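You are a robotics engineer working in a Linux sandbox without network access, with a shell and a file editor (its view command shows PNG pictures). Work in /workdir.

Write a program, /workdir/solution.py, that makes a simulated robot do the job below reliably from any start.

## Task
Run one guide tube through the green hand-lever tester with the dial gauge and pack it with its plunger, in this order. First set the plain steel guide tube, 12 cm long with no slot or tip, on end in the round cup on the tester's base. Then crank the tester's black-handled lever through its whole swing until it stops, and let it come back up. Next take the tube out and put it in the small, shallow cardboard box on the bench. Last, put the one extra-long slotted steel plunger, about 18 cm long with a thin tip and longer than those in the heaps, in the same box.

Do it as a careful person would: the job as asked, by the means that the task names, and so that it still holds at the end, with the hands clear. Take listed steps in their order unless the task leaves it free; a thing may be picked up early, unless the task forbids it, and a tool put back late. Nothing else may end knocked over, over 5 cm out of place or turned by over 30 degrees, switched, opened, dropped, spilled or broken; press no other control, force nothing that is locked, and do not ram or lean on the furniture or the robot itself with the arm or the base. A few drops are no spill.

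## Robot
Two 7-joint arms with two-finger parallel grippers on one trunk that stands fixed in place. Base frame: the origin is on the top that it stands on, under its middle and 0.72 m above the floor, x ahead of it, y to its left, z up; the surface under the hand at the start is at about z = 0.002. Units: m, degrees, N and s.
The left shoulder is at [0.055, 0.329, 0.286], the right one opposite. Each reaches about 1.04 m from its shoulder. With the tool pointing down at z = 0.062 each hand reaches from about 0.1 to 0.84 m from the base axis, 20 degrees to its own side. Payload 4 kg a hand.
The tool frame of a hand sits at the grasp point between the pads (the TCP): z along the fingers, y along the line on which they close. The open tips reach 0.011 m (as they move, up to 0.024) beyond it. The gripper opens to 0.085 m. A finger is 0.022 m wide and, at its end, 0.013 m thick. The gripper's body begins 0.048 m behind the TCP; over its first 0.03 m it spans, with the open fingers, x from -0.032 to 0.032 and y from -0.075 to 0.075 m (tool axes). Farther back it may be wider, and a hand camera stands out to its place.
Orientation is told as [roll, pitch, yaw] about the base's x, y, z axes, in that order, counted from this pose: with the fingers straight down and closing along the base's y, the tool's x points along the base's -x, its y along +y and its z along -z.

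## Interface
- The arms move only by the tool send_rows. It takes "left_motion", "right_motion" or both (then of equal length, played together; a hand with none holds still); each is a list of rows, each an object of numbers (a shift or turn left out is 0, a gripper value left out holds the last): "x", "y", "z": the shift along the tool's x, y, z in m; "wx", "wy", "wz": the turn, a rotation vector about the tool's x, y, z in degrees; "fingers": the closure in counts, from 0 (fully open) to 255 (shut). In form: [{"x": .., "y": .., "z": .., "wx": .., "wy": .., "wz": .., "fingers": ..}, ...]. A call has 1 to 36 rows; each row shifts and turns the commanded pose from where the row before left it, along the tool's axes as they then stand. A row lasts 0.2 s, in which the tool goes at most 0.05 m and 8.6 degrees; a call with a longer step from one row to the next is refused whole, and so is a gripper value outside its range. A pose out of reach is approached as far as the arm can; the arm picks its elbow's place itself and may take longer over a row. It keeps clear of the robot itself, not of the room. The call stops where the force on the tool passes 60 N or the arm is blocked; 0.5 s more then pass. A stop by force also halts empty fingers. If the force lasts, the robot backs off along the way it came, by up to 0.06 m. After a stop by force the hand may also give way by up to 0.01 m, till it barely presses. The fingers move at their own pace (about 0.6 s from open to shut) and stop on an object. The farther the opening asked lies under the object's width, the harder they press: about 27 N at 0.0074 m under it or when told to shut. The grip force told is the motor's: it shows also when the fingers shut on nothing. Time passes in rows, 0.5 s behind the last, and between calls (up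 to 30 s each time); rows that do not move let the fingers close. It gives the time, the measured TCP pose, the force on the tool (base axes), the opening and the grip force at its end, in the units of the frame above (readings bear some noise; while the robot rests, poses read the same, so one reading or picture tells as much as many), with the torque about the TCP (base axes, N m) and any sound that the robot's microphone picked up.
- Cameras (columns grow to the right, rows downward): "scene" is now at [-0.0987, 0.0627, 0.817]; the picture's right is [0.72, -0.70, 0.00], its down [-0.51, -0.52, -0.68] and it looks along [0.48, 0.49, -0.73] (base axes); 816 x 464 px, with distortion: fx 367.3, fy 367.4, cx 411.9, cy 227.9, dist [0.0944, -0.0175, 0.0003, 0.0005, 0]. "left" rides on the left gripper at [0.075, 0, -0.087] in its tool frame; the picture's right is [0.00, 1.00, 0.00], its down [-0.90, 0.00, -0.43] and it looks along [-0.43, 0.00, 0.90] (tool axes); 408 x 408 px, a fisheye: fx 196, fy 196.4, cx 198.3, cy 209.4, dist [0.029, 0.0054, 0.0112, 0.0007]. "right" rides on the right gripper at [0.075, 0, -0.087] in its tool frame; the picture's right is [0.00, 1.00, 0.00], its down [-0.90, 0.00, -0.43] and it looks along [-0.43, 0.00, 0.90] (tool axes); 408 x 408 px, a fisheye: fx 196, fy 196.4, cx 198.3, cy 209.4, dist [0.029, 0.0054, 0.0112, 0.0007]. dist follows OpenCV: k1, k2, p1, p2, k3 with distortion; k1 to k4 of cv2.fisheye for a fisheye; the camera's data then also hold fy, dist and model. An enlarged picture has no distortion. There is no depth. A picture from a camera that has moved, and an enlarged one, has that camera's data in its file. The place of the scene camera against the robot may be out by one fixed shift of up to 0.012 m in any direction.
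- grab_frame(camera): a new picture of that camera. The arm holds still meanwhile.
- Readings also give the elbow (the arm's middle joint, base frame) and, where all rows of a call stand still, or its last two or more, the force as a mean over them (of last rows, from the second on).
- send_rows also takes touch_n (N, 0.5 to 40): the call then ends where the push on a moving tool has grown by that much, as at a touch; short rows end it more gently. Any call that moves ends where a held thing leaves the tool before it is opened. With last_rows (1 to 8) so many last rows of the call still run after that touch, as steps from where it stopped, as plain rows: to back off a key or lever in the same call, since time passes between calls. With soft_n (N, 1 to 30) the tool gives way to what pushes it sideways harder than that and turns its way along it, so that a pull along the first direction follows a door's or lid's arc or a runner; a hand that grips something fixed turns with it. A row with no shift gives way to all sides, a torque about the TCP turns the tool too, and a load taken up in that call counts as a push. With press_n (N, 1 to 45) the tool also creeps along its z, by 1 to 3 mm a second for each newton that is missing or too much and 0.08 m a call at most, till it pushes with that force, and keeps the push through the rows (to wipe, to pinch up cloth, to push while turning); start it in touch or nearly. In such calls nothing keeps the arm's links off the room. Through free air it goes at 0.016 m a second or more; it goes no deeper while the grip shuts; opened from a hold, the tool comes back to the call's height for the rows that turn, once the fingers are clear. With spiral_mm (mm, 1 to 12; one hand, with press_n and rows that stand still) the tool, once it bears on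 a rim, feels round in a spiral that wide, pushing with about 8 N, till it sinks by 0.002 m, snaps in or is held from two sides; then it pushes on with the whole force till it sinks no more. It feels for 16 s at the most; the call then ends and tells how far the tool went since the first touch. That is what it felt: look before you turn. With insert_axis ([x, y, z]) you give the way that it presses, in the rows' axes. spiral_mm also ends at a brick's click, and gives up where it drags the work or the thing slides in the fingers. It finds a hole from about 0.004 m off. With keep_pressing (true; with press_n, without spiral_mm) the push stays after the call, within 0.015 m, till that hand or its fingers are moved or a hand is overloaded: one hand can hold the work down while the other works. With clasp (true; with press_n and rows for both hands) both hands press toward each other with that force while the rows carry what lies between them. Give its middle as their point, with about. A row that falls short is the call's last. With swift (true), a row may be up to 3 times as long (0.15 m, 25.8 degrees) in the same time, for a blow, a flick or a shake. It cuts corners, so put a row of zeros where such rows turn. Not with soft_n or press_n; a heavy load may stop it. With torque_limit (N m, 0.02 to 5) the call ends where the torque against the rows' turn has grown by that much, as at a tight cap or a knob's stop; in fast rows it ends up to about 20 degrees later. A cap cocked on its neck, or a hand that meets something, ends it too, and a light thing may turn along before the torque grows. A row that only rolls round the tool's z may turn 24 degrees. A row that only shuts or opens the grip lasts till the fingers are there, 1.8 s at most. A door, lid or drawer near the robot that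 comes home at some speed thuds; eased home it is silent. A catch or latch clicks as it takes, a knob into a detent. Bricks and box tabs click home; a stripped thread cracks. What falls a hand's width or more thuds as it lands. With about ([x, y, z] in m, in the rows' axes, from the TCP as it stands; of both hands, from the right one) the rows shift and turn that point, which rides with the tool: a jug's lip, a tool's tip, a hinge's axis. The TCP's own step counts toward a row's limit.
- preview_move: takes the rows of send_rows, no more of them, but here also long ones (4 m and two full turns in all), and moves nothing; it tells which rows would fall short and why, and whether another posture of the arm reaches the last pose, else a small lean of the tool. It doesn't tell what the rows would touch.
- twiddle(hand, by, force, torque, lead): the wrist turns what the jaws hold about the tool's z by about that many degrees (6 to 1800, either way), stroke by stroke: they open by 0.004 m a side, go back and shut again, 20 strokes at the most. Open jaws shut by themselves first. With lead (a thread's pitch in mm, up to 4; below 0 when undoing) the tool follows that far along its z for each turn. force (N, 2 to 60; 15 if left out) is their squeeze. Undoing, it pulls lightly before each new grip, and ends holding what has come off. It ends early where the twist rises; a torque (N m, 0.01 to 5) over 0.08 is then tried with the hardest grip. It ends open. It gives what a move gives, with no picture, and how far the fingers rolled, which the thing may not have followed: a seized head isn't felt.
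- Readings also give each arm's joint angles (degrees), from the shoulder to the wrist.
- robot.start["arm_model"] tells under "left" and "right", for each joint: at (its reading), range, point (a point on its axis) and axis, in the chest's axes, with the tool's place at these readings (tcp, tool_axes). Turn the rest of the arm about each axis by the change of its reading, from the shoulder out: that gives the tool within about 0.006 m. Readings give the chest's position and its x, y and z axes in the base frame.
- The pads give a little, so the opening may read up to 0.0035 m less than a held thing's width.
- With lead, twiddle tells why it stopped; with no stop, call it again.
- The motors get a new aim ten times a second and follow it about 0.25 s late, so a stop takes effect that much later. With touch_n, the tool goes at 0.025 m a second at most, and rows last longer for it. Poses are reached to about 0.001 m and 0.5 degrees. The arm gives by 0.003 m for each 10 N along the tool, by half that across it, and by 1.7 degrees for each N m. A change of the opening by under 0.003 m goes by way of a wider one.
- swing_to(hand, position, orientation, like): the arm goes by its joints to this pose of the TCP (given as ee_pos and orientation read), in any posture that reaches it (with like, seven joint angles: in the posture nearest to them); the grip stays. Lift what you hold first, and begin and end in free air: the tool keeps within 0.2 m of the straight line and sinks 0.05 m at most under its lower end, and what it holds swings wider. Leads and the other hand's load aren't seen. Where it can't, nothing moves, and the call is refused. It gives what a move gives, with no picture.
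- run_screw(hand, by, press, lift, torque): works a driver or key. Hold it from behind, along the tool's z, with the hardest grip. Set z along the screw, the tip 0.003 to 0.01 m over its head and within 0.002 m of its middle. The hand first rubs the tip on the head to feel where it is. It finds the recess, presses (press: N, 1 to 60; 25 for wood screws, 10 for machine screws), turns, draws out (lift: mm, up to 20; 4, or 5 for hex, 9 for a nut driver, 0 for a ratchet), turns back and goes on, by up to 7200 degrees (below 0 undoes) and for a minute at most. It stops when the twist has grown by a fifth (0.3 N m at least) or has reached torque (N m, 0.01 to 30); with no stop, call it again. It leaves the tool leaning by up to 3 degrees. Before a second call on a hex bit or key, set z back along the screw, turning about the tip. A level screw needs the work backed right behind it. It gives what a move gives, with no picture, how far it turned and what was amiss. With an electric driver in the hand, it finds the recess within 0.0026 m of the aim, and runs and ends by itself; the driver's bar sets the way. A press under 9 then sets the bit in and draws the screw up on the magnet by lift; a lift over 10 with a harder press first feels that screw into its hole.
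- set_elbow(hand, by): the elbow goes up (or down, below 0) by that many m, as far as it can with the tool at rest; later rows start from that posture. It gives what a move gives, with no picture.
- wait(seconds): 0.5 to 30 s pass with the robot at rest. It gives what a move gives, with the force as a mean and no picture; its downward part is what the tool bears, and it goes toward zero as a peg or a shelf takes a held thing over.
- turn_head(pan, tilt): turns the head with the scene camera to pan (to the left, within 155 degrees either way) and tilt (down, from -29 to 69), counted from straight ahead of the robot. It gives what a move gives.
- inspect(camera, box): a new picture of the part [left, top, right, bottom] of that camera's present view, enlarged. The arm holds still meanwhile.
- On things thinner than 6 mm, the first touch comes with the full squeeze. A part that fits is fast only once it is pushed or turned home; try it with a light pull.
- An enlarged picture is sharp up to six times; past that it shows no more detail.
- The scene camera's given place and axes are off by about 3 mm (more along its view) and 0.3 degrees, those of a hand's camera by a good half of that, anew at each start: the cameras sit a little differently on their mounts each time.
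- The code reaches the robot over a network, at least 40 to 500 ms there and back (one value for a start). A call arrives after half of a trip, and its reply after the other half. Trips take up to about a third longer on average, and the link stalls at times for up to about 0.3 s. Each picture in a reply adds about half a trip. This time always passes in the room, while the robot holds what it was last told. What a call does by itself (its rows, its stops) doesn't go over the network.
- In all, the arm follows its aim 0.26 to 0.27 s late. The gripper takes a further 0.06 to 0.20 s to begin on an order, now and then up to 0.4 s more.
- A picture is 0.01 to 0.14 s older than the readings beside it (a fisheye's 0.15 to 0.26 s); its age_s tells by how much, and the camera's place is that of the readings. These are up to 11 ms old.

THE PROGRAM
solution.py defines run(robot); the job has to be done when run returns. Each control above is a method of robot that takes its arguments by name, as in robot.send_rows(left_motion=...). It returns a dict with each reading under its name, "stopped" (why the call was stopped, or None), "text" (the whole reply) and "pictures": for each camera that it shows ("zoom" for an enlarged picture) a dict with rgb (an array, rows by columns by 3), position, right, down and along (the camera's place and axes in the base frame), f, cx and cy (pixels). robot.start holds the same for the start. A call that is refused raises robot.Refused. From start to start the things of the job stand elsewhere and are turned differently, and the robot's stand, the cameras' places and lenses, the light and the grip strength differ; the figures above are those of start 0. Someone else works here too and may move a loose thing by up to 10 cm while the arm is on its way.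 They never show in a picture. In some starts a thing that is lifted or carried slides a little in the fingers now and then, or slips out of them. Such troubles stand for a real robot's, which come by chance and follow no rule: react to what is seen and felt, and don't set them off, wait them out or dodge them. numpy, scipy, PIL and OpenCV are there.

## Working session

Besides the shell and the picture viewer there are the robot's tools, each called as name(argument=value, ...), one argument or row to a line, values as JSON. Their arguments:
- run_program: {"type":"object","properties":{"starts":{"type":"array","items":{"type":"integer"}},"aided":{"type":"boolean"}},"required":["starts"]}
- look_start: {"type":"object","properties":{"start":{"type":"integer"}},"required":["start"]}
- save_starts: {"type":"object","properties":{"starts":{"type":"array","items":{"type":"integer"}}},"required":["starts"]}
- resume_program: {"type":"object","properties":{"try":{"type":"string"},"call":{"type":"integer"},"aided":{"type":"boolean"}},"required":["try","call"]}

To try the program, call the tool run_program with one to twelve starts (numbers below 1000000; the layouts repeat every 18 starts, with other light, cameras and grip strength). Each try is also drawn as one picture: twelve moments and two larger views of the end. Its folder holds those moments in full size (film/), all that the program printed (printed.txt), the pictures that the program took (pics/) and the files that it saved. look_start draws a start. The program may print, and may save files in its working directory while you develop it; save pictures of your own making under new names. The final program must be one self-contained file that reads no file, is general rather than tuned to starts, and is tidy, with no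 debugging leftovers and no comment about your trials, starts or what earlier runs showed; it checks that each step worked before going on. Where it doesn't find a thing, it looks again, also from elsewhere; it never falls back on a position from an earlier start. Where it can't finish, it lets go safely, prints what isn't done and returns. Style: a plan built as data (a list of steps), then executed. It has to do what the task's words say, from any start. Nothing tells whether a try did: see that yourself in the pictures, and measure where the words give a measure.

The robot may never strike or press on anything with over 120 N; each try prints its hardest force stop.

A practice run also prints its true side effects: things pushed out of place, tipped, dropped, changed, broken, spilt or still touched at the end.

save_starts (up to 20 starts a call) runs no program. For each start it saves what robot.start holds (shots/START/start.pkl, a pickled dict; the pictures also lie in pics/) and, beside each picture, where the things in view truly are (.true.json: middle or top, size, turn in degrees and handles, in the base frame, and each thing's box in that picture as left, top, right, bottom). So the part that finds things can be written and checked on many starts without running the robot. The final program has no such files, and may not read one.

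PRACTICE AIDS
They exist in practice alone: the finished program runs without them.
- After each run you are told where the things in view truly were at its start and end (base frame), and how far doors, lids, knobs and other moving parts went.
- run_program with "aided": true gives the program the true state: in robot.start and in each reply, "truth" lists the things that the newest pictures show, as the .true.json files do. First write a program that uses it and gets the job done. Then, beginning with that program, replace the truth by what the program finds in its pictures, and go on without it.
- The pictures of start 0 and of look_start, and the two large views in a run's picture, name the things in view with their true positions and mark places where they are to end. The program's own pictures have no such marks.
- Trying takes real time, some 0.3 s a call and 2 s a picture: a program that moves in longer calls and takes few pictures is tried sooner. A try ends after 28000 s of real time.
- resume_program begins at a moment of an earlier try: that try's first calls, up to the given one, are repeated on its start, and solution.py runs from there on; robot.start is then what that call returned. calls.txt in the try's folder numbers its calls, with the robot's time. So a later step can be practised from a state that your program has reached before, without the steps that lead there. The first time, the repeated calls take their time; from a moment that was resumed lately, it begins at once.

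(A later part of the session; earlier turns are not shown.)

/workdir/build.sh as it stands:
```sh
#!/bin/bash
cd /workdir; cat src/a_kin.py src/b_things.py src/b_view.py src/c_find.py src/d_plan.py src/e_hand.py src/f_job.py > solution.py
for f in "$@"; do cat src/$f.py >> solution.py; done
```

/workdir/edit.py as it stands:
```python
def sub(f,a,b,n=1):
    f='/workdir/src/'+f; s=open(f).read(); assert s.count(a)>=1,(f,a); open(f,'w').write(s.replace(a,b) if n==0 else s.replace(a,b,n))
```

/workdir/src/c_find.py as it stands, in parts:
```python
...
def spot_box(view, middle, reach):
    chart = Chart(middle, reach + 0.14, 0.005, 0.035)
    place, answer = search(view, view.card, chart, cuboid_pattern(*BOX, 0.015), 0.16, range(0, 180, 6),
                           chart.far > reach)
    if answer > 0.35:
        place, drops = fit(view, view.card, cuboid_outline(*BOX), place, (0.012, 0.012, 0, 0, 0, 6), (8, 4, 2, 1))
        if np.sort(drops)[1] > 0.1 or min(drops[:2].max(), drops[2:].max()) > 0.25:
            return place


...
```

```bash
cd /workdir && cat src/f_job.py src/z_dev.py
```

```text
CAMERA, SIGHT = np.array([0.075, 0, -0.087]), np.array([-0.3, 0, 0.954])
VIAS = [(0, 0)] + [far * heading(angle)[:2] for far in (0.06, 0.12) for angle in range(0, 360, 60)]
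HEIGHTS = (0.05, 0.08, 0.11, 0.14, 0.18)


class Job:
    """The skills that the plan is made of."""

    def __init__(self, robot):
        self.robot, self.hand = robot, Hand(robot)
        self.bench = Bench(self.hand.arm)
        self.middle = self.bench.chart.points.mean((0, 1))
        self.load = None
        self.cup_bearing = self.cup_posture = self.empty_cup = None
        self.cranked = False

    def travel(self, goal):
        if goal is None:
            raise Setback("the arm can't get there")
        for refusals in range(6):
            routes = self.bench.routes(self.hand.q, goal, self.hand.width)
            route = next(islice(routes, refusals, None), None)
            if route is None:
                break
            try:
                for q in route:
                    self.hand.swing(q)
                return
            except self.robot.Refused:
                continue
        raise Setback("there is no clear way for the arm")

    def look_down(self, target, far):
        """A picture of the bench from about that far above the target."""
        tilts = np.repeat([17, 0, 35, 55], 12)
        poses = level_frames([(0, 0, 0, 30 * k, tilt) for k, tilt in enumerate(tilts)])
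        poses[:, :3, 3] = target * [1, 1, 0] - poses[:, :3, :3] @ (CAMERA + far * SIGHT)
        sight = [(*(CAMERA + share * far * SIGHT), -0.02) for share in np.linspace(0, 0.6, 6)]
        room = self.bench.room(poses, np.vstack([hand_spheres(0.085), sight]))
        cost = strain(room, 0.04, 0.08) + np.abs(tilts - 17) / 30
        self.travel(self.bench.best_entry(poses[:, None], cost, self.hand.q)[2])
        self.hand.grip(0.085)
        view = self.hand.look()
        self.bench.note_bare(view)
        return view

    def seek(self, name, spot, near=None):
        """Looks for a thing where it was last seen, then from several other places."""
        looks = [] if near is None else [(near, 0.32, 0.2), (near, 0.45, 0.35)]
        looks += [(self.middle + by, 0.45, 0.3) for by in ((0, 0, 0), (0.15, -0.1, 0), (-0.1, -0.15, 0), (0.15, 0.15, 0))]
        for target, far, reach in looks:
            try:
                place = spot(self.look_down(target, far), target, reach)
            except Setback:
                continue
            if place is not None:
                return place
        raise Setback(f"the {name} is nowhere to be seen")

    def spot_rod(self, rod, view, middle, reach, boxed=False):
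        """The plunger's body is much like the tube, so it is found first and left aside when the tube is wanted."""
        rods = self.bench.rods
        if rod is PLUNGER:
            return spot_rod(view, rod, middle, reach, self.bench, boxed=boxed)
        plunger = spot_rod(view, PLUNGER, middle, reach + 0.04, self.bench, boxed=boxed)
        if plunger is not None:
            rods[PLUNGER] = plunger
        return spot_rod(view, rod, middle, reach, self.bench, [(PLUNGER, rods[PLUNGER])] if PLUNGER in rods else [], boxed)

    def find_rod(self, rod):
        near = self.bench.rods[rod][:3, 3] if rod in self.bench.rods else None
        self.bench.rods[rod] = self.seek(rod.name, partial(self.spot_rod, rod), near)

    def find_box(self):
        self.bench.box = self.seek("box", spot_box, None if self.bench.box is None else self.bench.box[:3, 3])

    def survey(self):
        bench, view = self.bench, self.hand.first_view
        bench.note_bare(view)
        bench.tester = spot_tester(view, self.middle)
        if bench.tester is None:
            bench.tester = self.seek("tester", lambda view, target, reach: spot_tester(view, target))
        bench.strip = spot_strip(view, self.middle)
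        bench.box = spot_box(view, self.middle, 0.45)
        tube = self.spot_rod(TUBE, view, self.middle, 0.35)
        if tube is not None:
            bench.rods[TUBE] = tube
        self.measure_cup()
        self.choose_cup_side()

    def cup_middle(self):
        return carry_points(self.bench.tester, (CUP_FLOOR + TUBE.parts[0][1]) * UP)

    def look_at_cup(self):
        self.travel(self.cup_posture)
        self.hand.grip(0.085)
        return self.hand.look(corners_of(self.bench.tester, (-0.04, -0.04, 0.04), (0.04, 0.04, 0.17)))

    def measure_cup(self):
        bench = self.bench
        self.look_down(bench.tester[:3, 3], 0.28)
        view = self.hand.look(corners_of(bench.tester, (-0.03, -0.03, CUP_RIM), (0.03, 0.03, CUP_RIM)))
        tester, drops = fit(view, view.light, rim_outline, bench.tester, (0.006, 0.006, 0, 0, 0, 0), (12, 6, 3, 1.5))
        if drops.mean() < 0.15:
            raise Setback("the cup's rim can't be made out")
        bench.tester = tester

    def choose_cup_side(self):
        """Chooses the side from which to work at the cup, and takes a picture of the empty cup from there."""
        bench, grip = self.bench, np.linalg.inv(hold_for(TUBE, 20))
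        bearings = bearing_of(bench.tester) + np.arange(-105, 106, 10)
        spots = [standing_spot(self.cup_middle(), bearing) for bearing in bearings]
        paths = level_frames([resample([spot[0] + [0, 0, 0.06, 0, 0], *spot], 9) for spot in spots]) @ grip
        cost = strain(bench.room(paths, hand_spheres(0.06)).min(1), 0.005, 0.03)
        _, choice, self.cup_posture = bench.best_entry(paths, cost, HOME)
        self.empty_cup = self.look_at_cup()
        self.cup_bearing = bearings[choice]

    def cup_spots(self, rod):
        return [(standing_spot(self.cup_middle(), self.cup_bearing + by), abs(by) / 30) for by in (0, -10, 10)]

    def tube_stands(self):
        """Compares the cup with its picture when empty."""
        view, upright = self.look_at_cup(), level_frames([*self.cup_middle(), self.cup_bearing, -90])
        change = changes(view, self.empty_cup, self.cup_middle())
        place, _ = fit(view, change, rod_outline(TUBE), upright, (0.001, 0.004, 0, 0, 0, 0.5), (8, 4, 2))
        if prominence(view, change, TUBE_ABOVE_RIM, place) < 0.25:
            return False
        released = self.bench.rods[TUBE][:3, 3] * [1, 1, 0] + upright[2, 3] * UP
        self.bench.rods[TUBE] = frame(released, upright[:3, :3]) if gap(place, frame(released))[0] < 0.01 else place
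        return True

    def grips(self, rod):
        """Ways to take a rod from where it is: (hold, spot)."""
        place = place_of(self.bench.rods[rod])
        if place[4] < -80:
            return [(hold_for(rod, tilt, deeper=0.005), standing_spot(place[:3], self.cup_bearing + by))
                    for tilt in (20, 10) for by in (0, -10, 10)]
        if rod is TUBE:
            return [(hold_for(rod, tilt), lying_spot(place + [0, 0, 0, by, 0], 0.07)) for tilt in (20, 10, 30) for by in (0, 180)]
        return [(hold_for(rod, tilt, backward), lying_spot(place, 0.07)) for tilt in (0, 10, 20, 30, 40) for backward in (0, 1)]

    def choose_grip(self, rod, spots):
        """The grip from which the rod can be brought to one of the spots, and the posture to begin it in."""
        bench, paths, costs, grips = self.bench, [], [], []
        for hold, spot in self.grips(rod) if spots else []:
            grip, entry = np.linalg.inv(hold), resample([*spot, *spot[::-1]], 9)
            room = bench.room(level_frames(entry) @ grip, hand_spheres(diameter(rod) + 0.02), {rod}).min()
            if room < 0.001:
                continue
            cost, _, ways = bench.carries(rod, hold, spot[0], spots, VIAS[:1], HEIGHTS[-1:])
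            paths += [level_frames(np.vstack([entry, way])) @ grip for way in ways]
            costs += list(cost + 2 * strain(room, 0.001, 0.012) + abs(hold[2, 0]))
            grips += [(hold, spot)] * len(ways)
        cost, choice, q = bench.best_entry(np.array(paths), np.array(costs), self.hand.q)
        return (*grips[choice], q) if np.isfinite(cost) else None

    def pick_up(self, rod, spots_for):
        """Takes the rod; tells whether the grip suits the wanted spots, or only serves to lay the rod down elsewhere."""
        hand, bench = self.hand, self.bench
        for _ in range(4):
            planned = bench.rods[rod]
            choice = direct = self.choose_grip(rod, spots_for(rod))
            choice = choice or self.choose_grip(rod, bench.free_spots(rod, place_of(planned)))
            if choice is None:
                raise Setback(f"the hand can't get at the {rod.name}")
            hold, spot, q = choice
            self.travel(q)
            if spot[-1, 4] < -80:
                break
            hand.grip(0.06)
            seen = self.spot_rod(rod, hand.look(), planned[:3, 3], 0.13)
            if seen is None:
                self.find_rod(rod)
                continue
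            bench.rods[rod] = seen
            place = place_of(seen)
            period = 360 / (3 - len(rod.parts))
            place[3] -= period * round((place[3] - spot[-1, 3]) / period)
            if np.abs((place - spot[-1]) / [0.012, 0.012, 0.012, 6, 6]).max() < 1:
                spot = lying_spot(place, spot[0, 2] - spot[-1, 2])
                break
        else:
            raise Setback(f"the {rod.name} doesn't stay where it is seen")
        poses = level_frames(spot) @ np.linalg.inv(hold)
        hand.grip(diameter(rod) + 0.02)
        if hand.glide(poses[:2], 0.005, touch=4) or hand.glide(poses[2:], 0.003, touch=4):
            if gap(hand.pose, poses[2])[0] > 0.005:
                raise Setback(f"the hand met something on its way to the {rod.name}")
        hand.grip(0)
        if not hand.holds(rod):
            raise Setback(f"the fingers missed the {rod.name}")
        self.load = rod, hold
        self.carry(spot[1::-1], 0.012)
        return direct is not None

    def carry(self, places, step=0.018, touch=None):
        rod, hold = self.load
        try:
            touched = self.hand.glide(level_frames(places) @ np.linalg.inv(hold), step, touch)
        finally:
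            self.bench.rods[rod] = self.hand.pose @ hold
        if not self.hand.holds(rod):
            raise Setback(f"the {rod.name} slipped out of the fingers")
        return touched

    def bring_over(self, spots):
        """Carries the load to where the best of the spots begins; gives that spot and whether the way was a short one."""
        rod, hold = self.load
        start = place_of(self.hand.pose @ hold)
        if not spots:
            raise Setback(f"there is no room for the {rod.name}")
        cost, index, ways = self.bench.carries(rod, hold, start, spots, VIAS, HEIGHTS)
        for batch in np.array_split(np.argsort(cost), 1 + len(cost) // 130):
            paths = level_frames(ways[batch]) @ np.linalg.inv(hold)
            total = cost[batch] + self.bench.follow(np.tile(self.hand.q, (len(batch), 1)), paths, least=2.5)[0]
            if np.isfinite(total.min()):
                best = batch[total.argmin()]
                spot = spots[index[best]][0]
                self.carry(ways[best, 1:24])
                far, angle = gap(*level_frames([start, spot[0]]))
                return spot, far < 0.015 and angle < 8
        raise Setback(f"there is no clear way for the {rod.name}")

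    def lower(self, spot):
        """Lowers the load onto the spot until it touches; tells how far above its rest it then is."""
        rod, _ = self.load
        down = np.array([0, 0, 1, 0, 0])
        if not self.carry([spot[1], spot[2] + 0.012 * down], 0.005, touch=3):
            self.carry([spot[2] - 0.008 * down], 0.0012, touch=2.5)
        return self.bench.rods[rod][2, 3] - spot[2, 2]

    def let_go(self, spot):
        rod, hold = self.load
        self.load = None
        self.hand.grip(diameter(rod) + 0.008)
        if spot[-1, 4] < -80:
            self.hand.grip(0.05)
        self.hand.glide(level_frames(spot[1::-1]) @ np.linalg.inv(hold), 0.012)

    def set_aside(self):
        rod, hold = self.load
        spot, _ = self.bring_over(self.bench.free_spots(rod, place_of(self.hand.pose @ hold)))
        self.lower(spot)
        self.let_go(spot)

    def fetch(self, rod, spots_for):
        """Gets the rod into the hand, first shifting it to an easier place if no grip leads to the spots."""
        for _ in range(3):
            if self.pick_up(rod, spots_for):
                return
            self.set_aside()
        raise Setback(f"no grip on the {rod.name} leads to its place")

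    def stand_tube(self):
        self.find_rod(TUBE)
        self.fetch(TUBE, self.cup_spots)
        spot, _ = self.bring_over(self.cup_spots(TUBE))
        for aside in (0, 0.006, -0.006):
            shifted_spot = spot + [*(aside * heading(spot[0, 3])), 0, 0]
            self.carry(shifted_spot[1:2], 0.012)
            if self.lower(shifted_spot) < 0.014:
                self.let_go(shifted_spot)
                return
            self.carry(shifted_spot[1:2], 0.012)
        self.carry(spot[:1], 0.012)
        raise Setback("the tube doesn't go into the cup")

    def handle_is_up(self):
        rest = lever_frame(self.bench.tester, 0)
        view = self.hand.look(corners_of(rest, (0.11, -0.03, -0.03), (0.24, 0.03, 0.03)))
        return prominence(view, -view.light, HANDLE, rest) > 0.2

    def crank(self):
        hand, bench = self.hand, self.bench
        grips = np.array([frame((HANDLE.balance, 0, 0), turn((1, 0, 0), roll) @ turn((0, 1, 0), tilt)) @ frame(0.003 * UP)
                          for roll in range(-120, 121, 15) for tilt in (0, -20)])
        arc = np.array([lever_frame(bench.tester, angle) for angle in np.linspace(0, LEVER_SWING + 4, 13)])
        paths = np.array([[arc[0] @ grip @ frame(-0.09 * UP), *(arc @ grip)] for grip in grips])
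        cost = strain(bench.room(paths, hand_spheres(0.05), {HANDLE}).min(1), 0.01, 0.04)
        _, choice, q = bench.best_entry(paths, cost, hand.q, {HANDLE})
        self.travel(q)
        hand.grip(0.07)
        if not self.handle_is_up():
            raise Setback("the lever's handle isn't where it should be")
        if hand.glide(paths[choice, 1:2], 0.005, touch=5):
            raise Setback("the hand met something on its way to the lever")
        hand.grip(0)
        try:
            if not hand.holds(HANDLE):
                raise Setback("the fingers missed the lever's handle")
            self.swing_lever(np.linalg.inv(arc[0]) @ hand.pose)
        finally:
            hand.grip(0.07)
            hand.glide([hand.pose @ frame(-0.09 * UP)])

    def swing_lever(self, grip):
        """Pulls the gripped lever down until its stop is felt, and leads it back up."""
        hand, tester = self.hand, self.bench.tester

        def lead(start, end, step):
            """Turns the lever and tells how hard it then pushes back."""
            angles = np.linspace(start, end, int(abs(end - start) / 2) + 2)
            hand.play([lever_frame(tester, angle) @ grip for angle in angles], step)
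            return hand.force @ lever_frame(tester, end)[:3, 2]

        angle = LEVER_SWING - 3
        free = push = lead(0, angle, 0.012)
        while angle < LEVER_SWING + 8 and (angle < LEVER_SWING or push < free + 10):
            push = lead(angle, angle + 1.5, 0.001)
            angle += 1.5
        self.cranked = push >= free + 10 and hand.holds(HANDLE)
        lead(angle, 5, 0.012)
        lead(5, 0.5, 0.003)

    def lever_done(self):
        return self.cranked and self.handle_is_up()

    def pack(self, rod):
        self.find_box()
        if not (rod is TUBE and self.tube_stands()):
            self.find_rod(rod)
        self.fetch(rod, self.bench.box_spots)
        for _ in range(6):
            spot, settled = self.bring_over(self.bench.box_spots(rod))
            if settled:
                if self.lower(spot) < 0.02:
                    self.let_go(spot)
                    return
                self.carry(spot[:1], 0.012)
            box = spot_box(self.hand.look(), self.bench.box[:3, 3], 0.2)
            if box is None:
                raise Setback("the box isn't where it was")
            self.bench.box = box
        raise Setback(f"the {rod.name} doesn't go into the box")

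    def packed(self, *rods):
        self.find_box()
        box, view = self.bench.box, self.hand.look()
        for rod in rods:
            place = self.spot_rod(rod, view, box[:3, 3], 0.07, boxed=True)
            if place is None:
                return False
            self.bench.rods[rod] = place
            if beyond(box, BOX, rod_ends(rod, place)).max() > 0.002:
                return False
        return True

    def recover(self):
        """Leaves the hand empty and clear of things."""
        hand = self.hand
        if self.load and hand.holds(self.load[0]):
            try:
                self.set_aside()
            except Setback:
                if hand.holds(self.load[0]):
                    hand.glide([shifted(hand.pose, -0.25 * UP)], 0.004, touch=3)
        self.load = None
        hand.grip(max(hand.width + 0.01, 0.03) if hand.width < 0.07 else 0.085)
        if self.bench.room(hand.pose, hand_spheres(hand.width), floor=0.03) < 0.03:
            hand.glide([hand.pose @ frame(-0.07 * UP)], 0.005, touch=8)


Step = namedtuple("Step", "words act check")
PLAN = [
    Step("find the tester and its cup", Job.survey, lambda job: job.empty_cup is not None),
    Step("set the guide tube on end in the cup", Job.stand_tube, Job.tube_stands),
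    Step("crank the lever to its stop and let it come back up", Job.crank, Job.lever_done),
    Step("put the guide tube in the box", lambda job: job.pack(TUBE), lambda job: job.packed(TUBE)),
    Step("put the long plunger in the box", lambda job: job.pack(PLUNGER), lambda job: job.packed(PLUNGER, TUBE)),
]
ATTEMPTS = 5


def guarded(job, step, action):
    """The action's result and whether it ran to its end."""
    try:
        return action(job), True
    except (Setback, job.robot.Refused) as trouble:
        print(f"{step.words}: {trouble}")
        return None, False


def attempt(job, step):
    if not guarded(job, step, step.act)[1]:
        guarded(job, step, Job.recover)
    return guarded(job, step, step.check)[0]


def run(robot):
    job = Job(robot)
    for number, step in enumerate(PLAN):
        if not any(attempt(job, step) for _ in range(ATTEMPTS)):
            print("Not done: " + "; ".join(left.words for left in PLAN[number:]))
            return
        print("Done: " + step.words)


# ---------------------------------------------------------------- development logging
import sys, time
from PIL import Image
LOG = open("log.txt", "w")
def log(*a):
    print(*a, file=LOG); LOG.flush()
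np.set_printoptions(precision=4, suppress=True, linewidth=220)
TRUE, PICS = {}, []
class Spy:
    def __init__(self, robot):
        self.robot, self.start, self.Refused, self.n = robot, robot.start, robot.Refused, 0
        self.note("start", robot.start, {})
    def note(self, name, r, kw):
        std = ("stopped", "text", "truth", "pictures", "chest position", "chest axes", "head pan, tilt", "time_s", "arm_model")
        extra = {k: v for k, v in r.items() if k not in std and not k.startswith(("left_", "right_")) and "allow a turn" not in k and "stopped" not in k}
        if "left_ee_pos" in r:
            self.pose = frame(r["left_ee_pos"], tool_axes(*r["left_orientation"]))
            if name not in ("grab_frame", "inspect"):
                log("%3d %-9s t%.1f" % (self.n, name, r["time_s"]), r["left_ee_pos"], r["left_orientation"], "w", r["left_grip_width"], "F", r["left_ft_force"],
                    "q", np.round(r["left_joint angles"]).astype(int), (r["stopped"] or "")[:70], extra or "")
        if name in ("grab_frame", "inspect"):
            log("%3d %s" % (self.n, name), "pic", len(PICS)); PICS.append(dict(next(iter(r["pictures"].values()))))
        for t in r.get("truth", []):
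            if t["name"] in ("guide tube", "long plunger", "pack box", "tester's cup"):
                c = t.get("centre", t.get("top")); key = (c, t["yaw"], t.get("tilt"))
                if TRUE.get(t["name"]) != key:
                    log("        TRUE", t["name"], key, "in tool", carry_points(np.linalg.inv(self.pose), c))
                TRUE[t["name"]] = key
            if t["name"] == "tester lever" and abs(t["now"]) > 0.3:
                log("        TRUE lever", t["now"], [u["now"] for u in r["truth"] if u["name"] == "tester ram"])
    def __getattr__(self, name):
        def call(**kw):
            self.n += 1
            try:
                r = getattr(self.robot, name)(**kw)
            except self.Refused as e:
                log("REFUSED", name, e); raise
            self.note(name, r, kw)
            return r
        return call
def show(x):
    if isinstance(x, np.ndarray) and x.shape == (4, 4):
        return "[%.4f %.4f %.4f b%.1f p%.1f]" % (*x[:3, 3], bearing_of(x), np.degrees(np.arcsin(np.clip(x[2, 0], -1, 1))))
    if isinstance(x, (tuple, list)):
        return "(" + " ".join(show(v) for v in x) + ")"
    if isinstance(x, np.ndarray):
        return str(x.round(3).tolist()) if x.size < 20 else "~"
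    return "%.3f" % x if isinstance(x, float) else str(x)
def traced(owner, name):
    f = owner[name] if isinstance(owner, dict) else getattr(owner, name)
    def g(*a, **k):
        t = time.process_time(); r = f(*a, **k)
        log("      >", name, *[x.name for x in a if isinstance(x, Rod)], show(r), "%.1fs" % (time.process_time() - t))
        return r
    owner.__setitem__(name, g) if isinstance(owner, dict) else setattr(owner, name, g)
for name in ("search", "fit", "prominence"):
    traced(globals(), name)
for name in ("choose_grip", "bring_over", "lower", "handle_is_up", "packed", "spot_rod"):
    traced(Job, name)
_lower = Job.lower
import pickle
def lower(self, spot):
    rod, hold = self.load
    place = self.hand.pose @ hold
    log("      HOLD", rod.name, show(hold))
    views = [self.hand.look(corners_of(place, (rod.parts[0][0] - .012, -.01, 0), (rod.parts[-1][1] + .012, .01, 0)))]
    for x in sorted({x for part in rod.parts for x in part[:2]}):
        views.append(self.hand.look(carry_points(place, [(x - .014, 0, 0), (x + .014, 0, 0)])))
    pickle.dump(dict(rod=rod.name, hold=hold, pose=self.hand.pose, width=self.hand.width, wood=self.hand.first_view.wood, pics=PICS[-len(views):], true=TRUE.get(rod.name)), open("hold_%03d.pkl" % self.robot.n, "wb"))
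    return _lower(self, spot)
Job.lower = lower
_run, _print = run, print
def print(*a, **k):
    if "file" not in k: log("####", *a)
    _print(*a, **k)
def run(robot):
    _run(Spy(robot))
```

```bash
cd /workdir && python3 - <<'E'
from edit import sub
sub('c_find.py','''                           chart.far > reach)
    if answer > 0.35:''','''                           chart.far > reach)
    if answer > 0.2:''')
E
./build.sh && time python3 fake.py q 1 && ./build.sh z_dev; cat sm.py; cat lg.sh; cat dev.py
```

```text
start 1
  look [ 0.1478 -0.0853  0.222 ]
  cup bearing -45.0 [16. 59. 35. 76. 27. 93. 52.]
  grip guide tube ('tilt 30 back 0', [0.341, 0.31, 0.007, 180.0, 0.0], [-24.0, 47.0, -43.0, 102.0, 23.0, 73.0, 151.0]) 0.3s
  grip guide tube ('tilt 20 back 0', [0.36, 0.635, 0.098, -45.0, -90.0], [15.0, 65.0, 34.0, 77.0, 25.0, 88.0, 48.0]) 0.5s
  grip long plunger ('tilt 40 back 0', [0.23, 0.343, 0.01, 90.0, 0.0], [53.0, 32.0, 0.0, 137.0, -149.0, -49.0, 9.0]) 0.6s
  robot time 225 cpu 16 margin 20 [[-0.032, 0.013, 0.003, 33.0, 0.0], [-0.001, -0.001, 0.006, 152.0, -0.0]]
import sys,glob,re,numpy as np
for f in sorted(glob.glob('runs/%s_start*/log.txt'%sys.argv[1]),key=lambda f:int(f.split('start')[1].split('/')[0])):
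    L=open(f).read().split('\n'); T='\n'.join(L); out=f.split('/')[1][4:]
    m=re.search(r"TRUE tester's cup \(\[([\d.]+), ([\d.]+)",T); e=re.search(r"inspect.*\n.*fit \(\[([\d.]+) ([\d.]+) .*?\] (\[.*\])\)",T)
    if m and e: out+=' cup %+.0f %+.0f (%.2f)'%((float(e[1])-float(m[1]))*1e3,(float(e[2])-float(m[2]))*1e3,np.mean(eval(e[3])))
    out+=' prom '+' '.join('%.2f'%float(x) for x in re.findall(r'prominence [a-z ]+ ([-\d.]+)',T))
    out+=' lower '+' '.join('%.0f'%(1e3*float(x)) for x in re.findall(r'> lower ([-\d.]+)',T)[:8])
    out+=' lever '+' '.join(x for x in re.findall(r'TRUE lever ([\d.]+)',T) if float(x)>78)
    out+=' thud %d'%T.count('thud')
    print(out)
#!/bin/bash
# lg.sh run from to
awk -v a=$2 -v b=$3 '/^ *[0-9]+ [a-z]/{n=$1} n>=a&&n<=b' runs/$1/log.txt | sed 's/send_rows/rows/; s/  */ /g; s/ F \[[^]]*\]//; s/stopped in row/STOP/' | cut -c1-${4:-170}
import glob,json,pickle,time,sys,os
from PIL import Image
from cam import montage
SRC=[f for f in sorted(glob.glob('/workdir/src/[a-y]_*.py')) if 'dev' not in f]
for f in SRC: exec(compile(open(f).read(),f,'exec'))
np.set_printoptions(precision=4,suppress=True,linewidth=200)
CAMERA=np.array([0.075,0,-0.087])
def pic(f):
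    f=f.replace('.png',''); p=json.load(open(f+'.json')); p['rgb']=np.array(Image.open(f+'.png').convert('RGB')); return p
def tool_of(p):
    M=np.array([p['right'],p['down'],p['along']]).T
    A=np.array([[0,1,0],unit([-.9,0,-.43]),unit([-.43,0,.9])]).T
    R=Rotation.from_matrix(M@A.T).as_matrix(); return frame(np.array(p['position'])-R@CAMERA,R)
def view_of(f,opening=0.085,wood=None,tool=None):
    p=pic(f); v=View(p,tool_of(p) if tool is None else tool,opening,wood); v.rgb=p['rgb']; return v
def truth_of(s): return {t['name']:t for t in json.load(open('/workdir/shots/%d/pics/000_left.true.json'%s))['things']}
def g8(x): return np.dstack([(np.clip(x,0,1)*255).astype(np.uint8)]*3) if x.ndim==2 else (np.clip(x,0,1)*255).astype(np.uint8)
def overlay(v,T,outline,scale=2,col=(255,0,0),im=None):
    if im is None: im=cv2.resize(v.rgb,None,fx=scale,fy=scale,interpolation=cv2.INTER_CUBIC)
    pts,_=outline(carry_points(np.linalg.inv(T),v.eye))
    for u in v.project(carry_points(T,pts.reshape(-1,3))): cv2.circle(im,tuple(np.round((u+.5)*scale-.5).astype(int).tolist()),1,col,-1)
    return im
def yaw(T): return np.degrees(np.arctan2(T[1,0],T[0,0]))
def wrapp(a,p): return (a+p/2)%p-p/2
import re
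def records(run):
    """one record per picture of a logged run"""
    files=[f for f in sorted(glob.glob(run+'/pics/*.png')) if '/000_' not in f]; true={}; out=[]; w=.085; last=''
    wood=view_of(run+'/pics/000_left').wood
    for l in open(run+'/log.txt'):
        m=re.match(r"\s+TRUE ([a-z' ]+) (\(.*\)) in tool",l)
        if m: true[m[1]]=eval(m[2])
        m=re.search(r' w ([\d.]+) F',l)
        if m: w=float(m[1])
        m=re.match(r'\s*(\d+) (grab_frame|inspect) pic (\d+)',l)
        if m: out.append(dict(run=run,call=int(m[1]),kind=m[2],file=files[int(m[3])],w=w,true=dict(true),last=last,wood=wood,after=[]))
        if l.strip().startswith('>'):
            last=l.split()[1]
            if out: out[-1]['after'].append(l.strip())
    return out
def view_r(r): return view_of(r['file'],r['w'],r['wood'])
def box_of(r): c,y,_=r['true']['pack box']; return frame(np.array(c)*[1,1,0],turn(UP,y))
real	0m16.103s
user	0m15.464s
sys	0m0.820s
```

run_program(
  starts=[8,0,2,5,9,10,11,12],
  aided=true,
)

```text
start 8: the program ran to its end; ended at 300 s after 112 calls; force stops 0; side effects: none; picture: runs/012_start8/film.png
truly, at the start (base frame, m): guide tube middle [0.291, 0.26, 0.007], turned 90.0 degrees; tester's cup top [0.31, 0.585, 0.039], turned 90.0 degrees; tester lever middle [0.253, 0.627, 0.445], turned to -0.0 degrees (shut 0.0, open 80.0); pack box top [0.57, 0.429, 0.004], turned 11.0 degrees; long plunger middle [0.18, 0.293, 0.01], turned -90.0 degrees; tester ram middle [0.31, 0.585, 0.334], slid to -0.0 (shut 0.0, open 0.06); slotted plunger middle [0.341, -0.283, 0.029], turned -85.0 degrees; small striker middle [0.404, -0.325, 0.025], turned -49.0 degrees; slotted plunger middle [0.343, -0.376, 0.019], turned 73.0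 degrees; small striker middle [0.469, -0.422, 0.042], turned -109.0 degrees; slotted plunger middle [0.289, -0.245, 0.023], turned 93.0 degrees; slotted plunger middle [0.338, -0.272, 0.014], turned -3.0 degrees; small striker middle [0.406, -0.341, 0.008], turned -119.0 degrees; thin tube middle [0.351, -0.331, 0.008], turned 72.0 degrees; slotted plunger middle [0.331, -0.423, 0.011], turned -55.0 degrees; slotted plunger middle [0.333, -0.291, 0.011], turned -98.0 degrees
truly, at the end (base frame, m): guide tube middle [0.544, 0.409, 0.011], turned -111.0 degrees; tester's cup top [0.31, 0.585, 0.039], turned 90.0 degrees; tester lever middle [0.253, 0.627, 0.445], turned to -0.0 degrees (shut 0.0, open 80.0); pack box top [0.571, 0.429, 0.004], turned 11.0 degrees; long plunger middle [0.57, 0.429, 0.014], turned 70.0 degrees; small packing box middle [0.571, 0.429, 0.025], turned 11.0 degrees; oily rag middle [0.59, 0.568, 0.001]; punch plunger middle [0.554, 0.153, 0.014], slid to -0.0 (shut 0.0, open 0.018); spring punch middle [0.628, 0.151, 0.014], turned 89.0 degrees; punch plunger middle [0.569, 0.121, 0.014], slid to -0.0 (shut 0.0, open 0.018); spring punch middle [0.643, 0.123, 0.014], turned 91.0 degrees; tester ram middle [0.31, 0.585, 0.334], slid to 0.0 (shut 0.0, open 0.06); spring punch middle [0.632, 0.094, 0.014], turned 93.0 degrees; punch plunger middle [0.559, 0.09, 0.014], slid to -0.0 (shut 0.0, open 0.018); slotted plunger middle [0.341, -0.283, 0.029], turned -85.0 degrees; small striker middle [0.404, -0.325, 0.025], turned -49.0 degrees
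truly, parts that move: tester lever turns from 0 (shut) to 80 (open) degrees: -0 at the start, -0 to 80 on the way, -0 at the end; tester ram slides from 0 (shut) to 60 (open) mm: -0 at the start, -0 to -0 on the way, 0 at the end; tester platen slides from 0 (shut) to 6 (open) mm: -0 at the start, -0 to 0.2 on the way, -0 at the end; punch plunger slides from 0 (shut) to 18 (open) mm: -0 at the start, -0 to -0 on the way, -0 at the end
Done: find the tester and its cup
Done: set the guide tube on end in the cup
Done: crank the lever to its stop and let it come back up
Done: put the guide tube in the box
Done: put the long plunger in the box

start 0: the program ran to its end; ended at 276 s after 111 calls; force stops 0; side effects: none; picture: runs/012_start0/film.png
truly, at the start (base frame, m): guide tube middle [0.291, 0.21, 0.007], turned 90.0 degrees; tester's cup top [0.31, 0.535, 0.039], turned 90.0 degrees; pack box top [0.559, 0.35, 0.004], turned -112.0 degrees; long plunger middle [0.18, 0.243, 0.01], turned -90.0 degrees; tester ram middle [0.31, 0.535, 0.334], slid to -0.0 (shut 0.0, open 0.06); slotted plunger middle [0.341, -0.333, 0.029], turned -85.0 degrees; slotted plunger middle [0.289, -0.295, 0.023], turned 93.0 degrees; slotted plunger middle [0.428, -0.245, 0.028], turned 156.0 degrees; slotted plunger middle [0.393, -0.258, 0.022], turned 70.0 degrees; slotted plunger middle [0.338, -0.322, 0.014], turned -3.0 degrees; small striker middle [0.404, -0.375, 0.025], turned -49.0 degrees; slotted plunger middle [0.355, -0.264, 0.017], turned 59.0 degrees; slotted plunger middle [0.431, -0.169, 0.038], turned 73.0 degrees; slotted plunger middle [0.333, -0.341, 0.011], turned -98.0 degrees; slotted plunger middle [0.438, -0.289, 0.011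], turned 11.0 degrees; small striker middle [0.406, -0.391, 0.008], turned -119.0 degrees
truly, at the end (base frame, m): guide tube middle [0.577, 0.372, 0.011], turned -168.0 degrees; tester's cup top [0.31, 0.535, 0.039], turned 90.0 degrees; tester lever middle [0.253, 0.577, 0.445], turned to -0.0 degrees (shut 0.0, open 80.0); pack box top [0.558, 0.35, 0.004], turned -112.0 degrees; long plunger middle [0.561, 0.351, 0.015], turned -174.0 degrees; small packing box middle [0.558, 0.35, 0.025], turned -112.0 degrees; oily rag middle [0.59, 0.518, 0.001]; punch plunger middle [0.554, 0.103, 0.014], slid to -0.0 (shut 0.0, open 0.018); tester platen middle [0.31, 0.535, 0.041], slid to -0.0 (shut 0.0, open 0.006); spring punch middle [0.628, 0.101, 0.014], turned 89.0 degrees; punch plunger middle [0.569, 0.071, 0.014], slid to -0.0 (shut 0.0, open 0.018); slotted plunger middle [0.341, -0.333, 0.029], turned -85.0 degrees; spring punch middle [0.643, 0.073, 0.014], turned 91.0 degrees; punch plunger middle [0.559, 0.04, 0.014], slid to -0.0 (shut 0.0, open 0.018); slotted plunger middle [0.289, -0.295, 0.023], turned 93.0 degrees; slotted plunger middle [0.428, -0.245, 0.028], turned 156.0 degrees
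truly, parts that move: tester ram slides from 0 (shut) to 60 (open) mm: -0 at the start, -0 to 58 on the way, 0 at the end; tester platen slides from 0 (shut) to 6 (open) mm: -0 at the start, -0 to 0.2 on the way, -0 at the end; punch plunger slides from 0 (shut) to 18 (open) mm: -0 at the start, -0 to -0 on the way, -0 at the end; tester lever turns from 0 (shut) to 80 (open) degrees: -0 at the start, -0 to 80 on the way, -0 at the end
Done: find the tester and its cup
Done: set the guide tube on end in the cup
Done: crank the lever to its stop and let it come back up
Done: put the guide tube in the box
Done: put the long plunger in the box

start 2: the program ran to its end; ended at 328 s after 131 calls; force stops 0; side effects: none; picture: runs/012_start2/film.png
truly, at the start (base frame, m): guide tube middle [0.291, 0.31, 0.007], turned 90.0 degrees; tester's cup top [0.31, 0.635, 0.039], turned 90.0 degrees; tester lever middle [0.253, 0.677, 0.445], turned to -0.0 degrees (shut 0.0, open 80.0); pack box top [0.572, 0.452, 0.004], turned -163.0 degrees; long plunger middle [0.18, 0.343, 0.01], turned -90.0 degrees; tester ram middle [0.31, 0.635, 0.334], slid to -0.0 (shut 0.0, open 0.06); small striker middle [0.469, -0.372, 0.042], turned -109.0 degrees; small striker middle [0.404, -0.275, 0.025], turned -49.0 degrees; slotted plunger middle [0.359, -0.445, 0.04], turned 60.0 degrees; slotted plunger middle [0.341, -0.233, 0.029], turned -85.0 degrees; slotted plunger middle [0.343, -0.326, 0.019], turned 73.0 degrees; slotted plunger middle [0.331, -0.373, 0.011], turned -55.0 degrees; wide chrome muzzle middle [0.359, -0.512, 0.053], turned 156.0 degrees; small striker middle [0.406, -0.291, 0.008], turned -119.0 degrees; thin tube middle [0.351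, -0.281, 0.008], turned 72.0 degrees; slotted plunger middle [0.455, -0.454, 0.027], turned -155.0 degrees
truly, at the end (base frame, m): guide tube middle [0.546, 0.421, 0.011], turned -106.0 degrees; tester's cup top [0.31, 0.635, 0.039], turned 90.0 degrees; tester lever middle [0.253, 0.677, 0.445], turned to -0.0 degrees (shut 0.0, open 80.0); pack box top [0.574, 0.447, 0.004], turned -164.0 degrees; long plunger middle [0.571, 0.447, 0.014], turned 70.0 degrees; small packing box middle [0.574, 0.447, 0.025], turned -164.0 degrees; spring punch middle [0.628, 0.201, 0.014], turned 89.0 degrees; punch plunger middle [0.554, 0.203, 0.014], slid to -0.0 (shut 0.0, open 0.018); oily rag middle [0.59, 0.618, 0.001]; punch plunger middle [0.569, 0.171, 0.014], slid to -0.0 (shut 0.0, open 0.018); spring punch middle [0.643, 0.173, 0.014], turned 91.0 degrees; spring punch middle [0.632, 0.144, 0.014], turned 93.0 degrees; punch plunger middle [0.559, 0.14, 0.014], slid to -0.0 (shut 0.0, open 0.018); small striker middle [0.469, -0.372, 0.042], turned -109.0 degrees; small striker middle [0.404, -0.275, 0.025], turned -49.0 degrees; slotted plunger middle [0.359, -0.445, 0.04], turned 60.0 degrees
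truly, parts that move: tester lever turns from 0 (shut) to 80 (open) degrees: -0 at the start, -0 to 80 on the way, -0 at the end; tester ram slides from 0 (shut) to 60 (open) mm: -0 at the start, -0 to 58 on the way, 0 at the end; tester platen slides from 0 (shut) to 6 (open) mm: -0 at the start, -0 to 0.2 on the way, -0 at the end; punch plunger slides from 0 (shut) to 18 (open) mm: -0 at the start, -0 to -0 on the way, -0 at the end
Done: find the tester and its cup
Done: set the guide tube on end in the cup
Done: crank the lever to its stop and let it come back up
Done: put the guide tube in the box
Done: put the long plunger in the box

start 5: the program ran to its end; ended at 278 s after 108 calls; force stops 0; side effects: none; picture: runs/012_start5/film.png
truly, at the start (base frame, m): guide tube middle [0.341, 0.26, 0.007], turned 90.0 degrees; tester's cup top [0.36, 0.585, 0.039], turned 90.0 degrees; tester lever middle [0.303, 0.627, 0.445], turned to -0.0 degrees (shut 0.0, open 80.0); pack box top [0.654, 0.314, 0.004], turned -9.0 degrees; long plunger middle [0.23, 0.293, 0.01], turned -90.0 degrees; tester ram middle [0.36, 0.585, 0.334], slid to -0.0 (shut 0.0, open 0.06); slotted plunger middle [0.391, -0.283, 0.029], turned -85.0 degrees; slotted plunger middle [0.393, -0.376, 0.019], turned 73.0 degrees; slotted plunger middle [0.339, -0.245, 0.023], turned 93.0 degrees; small striker middle [0.454, -0.325, 0.025], turned -49.0 degrees; slotted plunger middle [0.383, -0.291, 0.011], turned -98.0 degrees; slotted plunger middle [0.346, -0.324, 0.011], turned -19.0 degrees; thin tube middle [0.401, -0.331, 0.008], turned 72.0 degrees; slotted plunger middle [0.388, -0.272, 0.014], turned -3.0 degrees; slotted plunger middle [0.298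, -0.353, 0.011], turned 135.0 degrees; slotted plunger middle [0.381, -0.423, 0.011], turned -55.0 degrees
truly, at the end (base frame, m): guide tube middle [0.616, 0.303, 0.011], turned -131.0 degrees; tester lever middle [0.303, 0.627, 0.445], turned to -0.0 degrees (shut 0.0, open 80.0); pack box top [0.655, 0.316, 0.004], turned -9.0 degrees; long plunger middle [0.653, 0.312, 0.014], turned 51.0 degrees; small packing box middle [0.655, 0.316, 0.025], turned -9.0 degrees; punch plunger middle [0.604, 0.153, 0.014], slid to -0.0 (shut 0.0, open 0.018); spring punch middle [0.678, 0.151, 0.014], turned 89.0 degrees; punch plunger middle [0.619, 0.121, 0.014], slid to -0.0 (shut 0.0, open 0.018); spring punch middle [0.693, 0.123, 0.014], turned 91.0 degrees; punch plunger middle [0.609, 0.09, 0.014], slid to -0.0 (shut 0.0, open 0.018); oily rag middle [0.64, 0.568, 0.001]; spring punch middle [0.682, 0.094, 0.014], turned 93.0 degrees; slotted plunger middle [0.391, -0.283, 0.029], turned -85.0 degrees; slotted plunger middle [0.393, -0.376, 0.019], turned 73.0 degrees; slotted plunger middle [0.339, -0.245, 0.023], turned 93.0 degrees; spring punch middle [0.572, 0.013, 0.014], turned 92.0 degrees
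truly, parts that move: tester lever turns from 0 (shut) to 80 (open) degrees: -0 at the start, -0 to 80 on the way, -0 at the end; tester ram slides from 0 (shut) to 60 (open) mm: -0 at the start, -0 to 58 on the way, 0 at the end; tester platen slides from 0 (shut) to 6 (open) mm: -0 at the start, -0 to 0.2 on the way, -0 at the end; punch plunger slides from 0 (shut) to 18 (open) mm: -0 at the start, -0 to -0 on the way, -0 at the end
Done: find the tester and its cup
Done: set the guide tube on end in the cup
Done: crank the lever to its stop and let it come back up
Done: put the guide tube in the box
Done: put the long plunger in the box

start 9: the program ran to its end; ended at 288 s after 111 calls; force stops 0; side effects: none; picture: runs/012_start9/film.png
truly, at the start (base frame, m): guide tube middle [0.341, 0.21, 0.007], turned 90.0 degrees; tester's cup top [0.36, 0.535, 0.039], turned 90.0 degrees; tester lever middle [0.303, 0.577, 0.445], turned to -0.0 degrees (shut 0.0, open 80.0); pack box top [0.683, 0.238, 0.004], turned -73.0 degrees; long plunger middle [0.23, 0.243, 0.01], turned -90.0 degrees; tester ram middle [0.36, 0.535, 0.334], slid to -0.0 (shut 0.0, open 0.06); slotted plunger middle [0.391, -0.333, 0.029], turned -85.0 degrees; slotted plunger middle [0.339, -0.295, 0.023], turned 93.0 degrees; slotted plunger middle [0.291, -0.266, 0.024], turned 178.0 degrees; slotted plunger middle [0.443, -0.258, 0.022], turned 70.0 degrees; slotted plunger middle [0.388, -0.322, 0.014], turned -3.0 degrees; slotted plunger middle [0.383, -0.341, 0.011], turned -98.0 degrees; slotted plunger middle [0.357, -0.308, 0.011], turned 93.0 degrees; slotted plunger middle [0.393, -0.426, 0.019], turned 73.0 degrees; slotted plunger middle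 [0.405, -0.264, 0.017], turned 59.0 degrees; slotted plunger middle [0.342, -0.25, 0.027], turned 75.0 degrees
truly, at the end (base frame, m): guide tube middle [0.676, 0.204, 0.011], turned -129.0 degrees; tester's cup top [0.36, 0.535, 0.039], turned 90.0 degrees; tester lever middle [0.303, 0.577, 0.445], turned to -0.0 degrees (shut 0.0, open 80.0); pack box top [0.678, 0.239, 0.004], turned -72.0 degrees; long plunger middle [0.685, 0.238, 0.014], turned 111.0 degrees; small packing box middle [0.678, 0.239, 0.025], turned -72.0 degrees; spring punch middle [0.678, 0.101, 0.014], turned 89.0 degrees; punch plunger middle [0.604, 0.103, 0.014], slid to -0.0 (shut 0.0, open 0.018); punch plunger middle [0.619, 0.071, 0.014], slid to -0.0 (shut 0.0, open 0.018); spring punch middle [0.693, 0.073, 0.014], turned 91.0 degrees; spring punch middle [0.682, 0.044, 0.014], turned 93.0 degrees; punch plunger middle [0.609, 0.04, 0.014], slid to -0.0 (shut 0.0, open 0.018); oily rag middle [0.64, 0.518, 0.001]; slotted plunger middle [0.391, -0.333, 0.029], turned -85.0 degrees; clear bag middle [0.668, -0.039, 0.011]; spring punch middle [0.572, -0.037, 0.014], turned 92.0 degrees
truly, parts that move: tester lever turns from 0 (shut) to 80 (open) degrees: -0 at the start, -0 to 80 on the way, -0 at the end; tester ram slides from 0 (shut) to 60 (open) mm: -0 at the start, -0 to 58 on the way, 0 at the end; tester platen slides from 0 (shut) to 6 (open) mm: -0 at the start, -0 to 0.2 on the way, -0 at the end; punch plunger slides from 0 (shut) to 18 (open) mm: -0 at the start, -0 to -0 on the way, -0 at the end
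Done: find the tester and its cup
Done: set the guide tube on end in the cup
Done: crank the lever to its stop and let it come back up
Done: put the guide tube in the box
Done: put the long plunger in the box

start 10: the program ran to its end; ended at 264 s after 105 calls; force stops 0; side effects: none; picture: runs/012_start10/film.png
truly, at the start (base frame, m): guide tube middle [0.341, 0.21, 0.007], turned 90.0 degrees; tester's cup top [0.36, 0.535, 0.039], turned 90.0 degrees; tester lever middle [0.303, 0.577, 0.445], turned to -0.0 degrees (shut 0.0, open 80.0); pack box top [0.644, 0.303, 0.004], turned 31.0 degrees; long plunger middle [0.23, 0.243, 0.01], turned -90.0 degrees; tester ram middle [0.36, 0.535, 0.334], slid to -0.0 (shut 0.0, open 0.06); slotted plunger middle [0.391, -0.333, 0.029], turned -85.0 degrees; slotted plunger middle [0.339, -0.295, 0.023], turned 93.0 degrees; slotted plunger middle [0.291, -0.266, 0.024], turned 178.0 degrees; slotted plunger middle [0.443, -0.258, 0.022], turned 70.0 degrees; slotted plunger middle [0.388, -0.322, 0.014], turned -3.0 degrees; slotted plunger middle [0.383, -0.341, 0.011], turned -98.0 degrees; slotted plunger middle [0.357, -0.308, 0.011], turned 93.0 degrees; slotted plunger middle [0.393, -0.426, 0.019], turned 73.0 degrees; slotted plunger middle [0.405, -0.264, 0.017], turned 59.0 degrees; slotted plunger middle [0.342, -0.25, 0.027], turned 75.0 degrees
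truly, at the end (base frame, m): guide tube middle [0.61, 0.298, 0.011], turned 154.0 degrees; tester's cup top [0.36, 0.535, 0.039], turned 90.0 degrees; tester lever middle [0.303, 0.577, 0.445], turned to -0.0 degrees (shut 0.0, open 80.0); pack box top [0.645, 0.302, 0.004], turned 31.0 degrees; long plunger middle [0.649, 0.303, 0.014], turned 93.0 degrees; small packing box middle [0.645, 0.302, 0.025], turned 31.0 degrees; punch plunger middle [0.604, 0.103, 0.014], slid to -0.0 (shut 0.0, open 0.018); spring punch middle [0.678, 0.101, 0.014], turned 89.0 degrees; punch plunger middle [0.619, 0.071, 0.014], slid to -0.0 (shut 0.0, open 0.018); spring punch middle [0.693, 0.073, 0.014], turned 91.0 degrees; punch plunger middle [0.609, 0.04, 0.014], slid to -0.0 (shut 0.0, open 0.018); spring punch middle [0.682, 0.044, 0.014], turned 93.0 degrees; oily rag middle [0.64, 0.518, 0.001]; slotted plunger middle [0.391, -0.333, 0.029], turned -85.0 degrees; spring punch middle [0.572, -0.037, 0.014], turned 92.0 degrees; slotted plunger middle [0.339, -0.295, 0.023], turned 93.0 degrees
truly, parts that move: tester lever turns from 0 (shut) to 80 (open) degrees: -0 at the start, -0 to 80 on the way, -0 at the end; tester ram slides from 0 (shut) to 60 (open) mm: -0 at the start, -0 to 58 on the way, 0 at the end; tester platen slides from 0 (shut) to 6 (open) mm: -0 at the start, -0 to 0.2 on the way, -0 at the end; punch plunger slides from 0 (shut) to 18 (open) mm: -0 at the start, -0 to -0 on the way, -0 at the end
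Done: find the tester and its cup
Done: set the guide tube on end in the cup
Done: crank the lever to its stop and let it come back up
Done: put the guide tube in the box
Done: put the long plunger in the box

start 11: the program ran to its end; ended at 334 s after 114 calls; force stops 0; side effects: none; picture: runs/012_start11/film.png
truly, at the start (base frame, m): guide tube middle [0.291, 0.26, 0.007], turned 90.0 degrees; tester's cup top [0.31, 0.585, 0.039], turned 90.0 degrees; tester lever middle [0.253, 0.627, 0.445], turned to -0.0 degrees (shut 0.0, open 80.0); pack box top [0.629, 0.365, 0.004], turned -6.0 degrees; long plunger middle [0.18, 0.293, 0.01], turned -90.0 degrees; tester ram middle [0.31, 0.585, 0.334], slid to -0.0 (shut 0.0, open 0.06); slotted plunger middle [0.341, -0.283, 0.029], turned -85.0 degrees; small striker middle [0.404, -0.325, 0.025], turned -49.0 degrees; slotted plunger middle [0.343, -0.376, 0.019], turned 73.0 degrees; small striker middle [0.469, -0.422, 0.042], turned -109.0 degrees; slotted plunger middle [0.289, -0.245, 0.023], turned 93.0 degrees; slotted plunger middle [0.338, -0.272, 0.014], turned -3.0 degrees; small striker middle [0.406, -0.341, 0.008], turned -119.0 degrees; thin tube middle [0.351, -0.331, 0.008], turned 72.0 degrees; slotted plunger middle [0.331, -0.423, 0.011], turned -55.0 degrees; slotted plunger middle [0.333, -0.291, 0.011], turned -98.0 degrees
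truly, at the end (base frame, m): guide tube middle [0.596, 0.354, 0.011], turned -129.0 degrees; tester lever middle [0.253, 0.627, 0.445], turned to -0.0 degrees (shut 0.0, open 80.0); pack box top [0.629, 0.364, 0.004], turned -5.0 degrees; long plunger middle [0.632, 0.364, 0.022], turned -128.0 degrees; small packing box middle [0.629, 0.364, 0.025], turned -5.0 degrees; oily rag middle [0.59, 0.568, 0.001]; punch plunger middle [0.554, 0.153, 0.014], slid to -0.0 (shut 0.0, open 0.018); spring punch middle [0.628, 0.151, 0.014], turned 89.0 degrees; punch plunger middle [0.569, 0.121, 0.014], slid to -0.0 (shut 0.0, open 0.018); spring punch middle [0.643, 0.123, 0.014], turned 91.0 degrees; spring punch middle [0.632, 0.094, 0.014], turned 93.0 degrees; punch plunger middle [0.559, 0.09, 0.014], slid to -0.0 (shut 0.0, open 0.018); slotted plunger middle [0.341, -0.283, 0.029], turned -85.0 degrees; tester ram middle [0.31, 0.585, 0.334], slid to 0.0 (shut 0.0, open 0.06); small striker middle [0.404, -0.325, 0.025], turned -49.0 degrees; slotted plunger middle [0.343, -0.376, 0.019], turned 73.0 degrees
truly, parts that move: tester lever turns from 0 (shut) to 80 (open) degrees: -0 at the start, -0 to 80 on the way, -0 at the end; tester ram slides from 0 (shut) to 60 (open) mm: -0 at the start, -0 to -0 on the way, 0 at the end; tester platen slides from 0 (shut) to 6 (open) mm: -0 at the start, -0 to 0.2 on the way, -0 at the end; punch plunger slides from 0 (shut) to 18 (open) mm: -0 at the start, -0 to -0 on the way, -0 at the end
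Done: find the tester and its cup
Done: set the guide tube on end in the cup
Done: crank the lever to its stop and let it come back up
Done: put the guide tube in the box
Done: put the long plunger in the box

start 12: the program ran to its end; ended at 337 s after 115 calls; force stops 0; side effects: none; picture: runs/012_start12/film.png
truly, at the start (base frame, m): guide tube middle [0.291, 0.26, 0.007], turned 90.0 degrees; tester's cup top [0.31, 0.585, 0.039], turned 90.0 degrees; tester lever middle [0.253, 0.627, 0.445], turned to -0.0 degrees (shut 0.0, open 80.0); pack box top [0.614, 0.38, 0.004], turned 63.0 degrees; long plunger middle [0.18, 0.293, 0.01], turned -90.0 degrees; tester ram middle [0.31, 0.585, 0.334], slid to -0.0 (shut 0.0, open 0.06); slotted plunger middle [0.341, -0.283, 0.029], turned -85.0 degrees; small striker middle [0.404, -0.325, 0.025], turned -49.0 degrees; slotted plunger middle [0.343, -0.376, 0.019], turned 73.0 degrees; small striker middle [0.469, -0.422, 0.042], turned -109.0 degrees; slotted plunger middle [0.289, -0.245, 0.023], turned 93.0 degrees; slotted plunger middle [0.338, -0.272, 0.014], turned -3.0 degrees; small striker middle [0.406, -0.341, 0.008], turned -119.0 degrees; thin tube middle [0.351, -0.331, 0.008], turned 72.0 degrees; slotted plunger middle [0.331, -0.423, 0.011], turned -55.0 degrees; slotted plunger middle [0.333, -0.291, 0.011], turned -98.0 degrees
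truly, at the end (base frame, m): guide tube middle [0.643, 0.4, 0.011], turned -172.0 degrees; tester lever middle [0.253, 0.627, 0.445], turned to -0.0 degrees (shut 0.0, open 80.0); pack box top [0.616, 0.378, 0.004], turned 65.0 degrees; long plunger middle [0.62, 0.376, 0.014], turned 173.0 degrees; small packing box middle [0.616, 0.378, 0.025], turned 65.0 degrees; oily rag middle [0.59, 0.568, 0.001]; punch plunger middle [0.554, 0.153, 0.014], slid to -0.0 (shut 0.0, open 0.018); spring punch middle [0.628, 0.151, 0.014], turned 89.0 degrees; punch plunger middle [0.569, 0.121, 0.014], slid to -0.0 (shut 0.0, open 0.018); spring punch middle [0.643, 0.123, 0.014], turned 91.0 degrees; punch plunger middle [0.559, 0.09, 0.014], slid to -0.0 (shut 0.0, open 0.018); spring punch middle [0.632, 0.094, 0.014], turned 93.0 degrees; slotted plunger middle [0.341, -0.283, 0.029], turned -85.0 degrees; small striker middle [0.404, -0.325, 0.025], turned -49.0 degrees; tester platen middle [0.31, 0.585, 0.041], slid to -0.0 (shut 0.0, open 0.006); slotted plunger middle [0.343, -0.376, 0.019], turned 73.0 degrees
truly, parts that move: tester lever turns from 0 (shut) to 80 (open) degrees: -0 at the start, -0 to 80 on the way, -0 at the end; tester ram slides from 0 (shut) to 60 (open) mm: -0 at the start, -0 to 58 on the way, 0 at the end; tester platen slides from 0 (shut) to 6 (open) mm: -0 at the start, -0 to 0.2 on the way, -0 at the end; punch plunger slides from 0 (shut) to 18 (open) mm: -0 at the start, -0 to -0 on the way, -0 at the end
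Done: find the tester and its cup
Done: set the guide tube on end in the cup
Done: crank the lever to its stop and let it come back up
Done: put the guide tube in the box
Done: put the long plunger in the box
```

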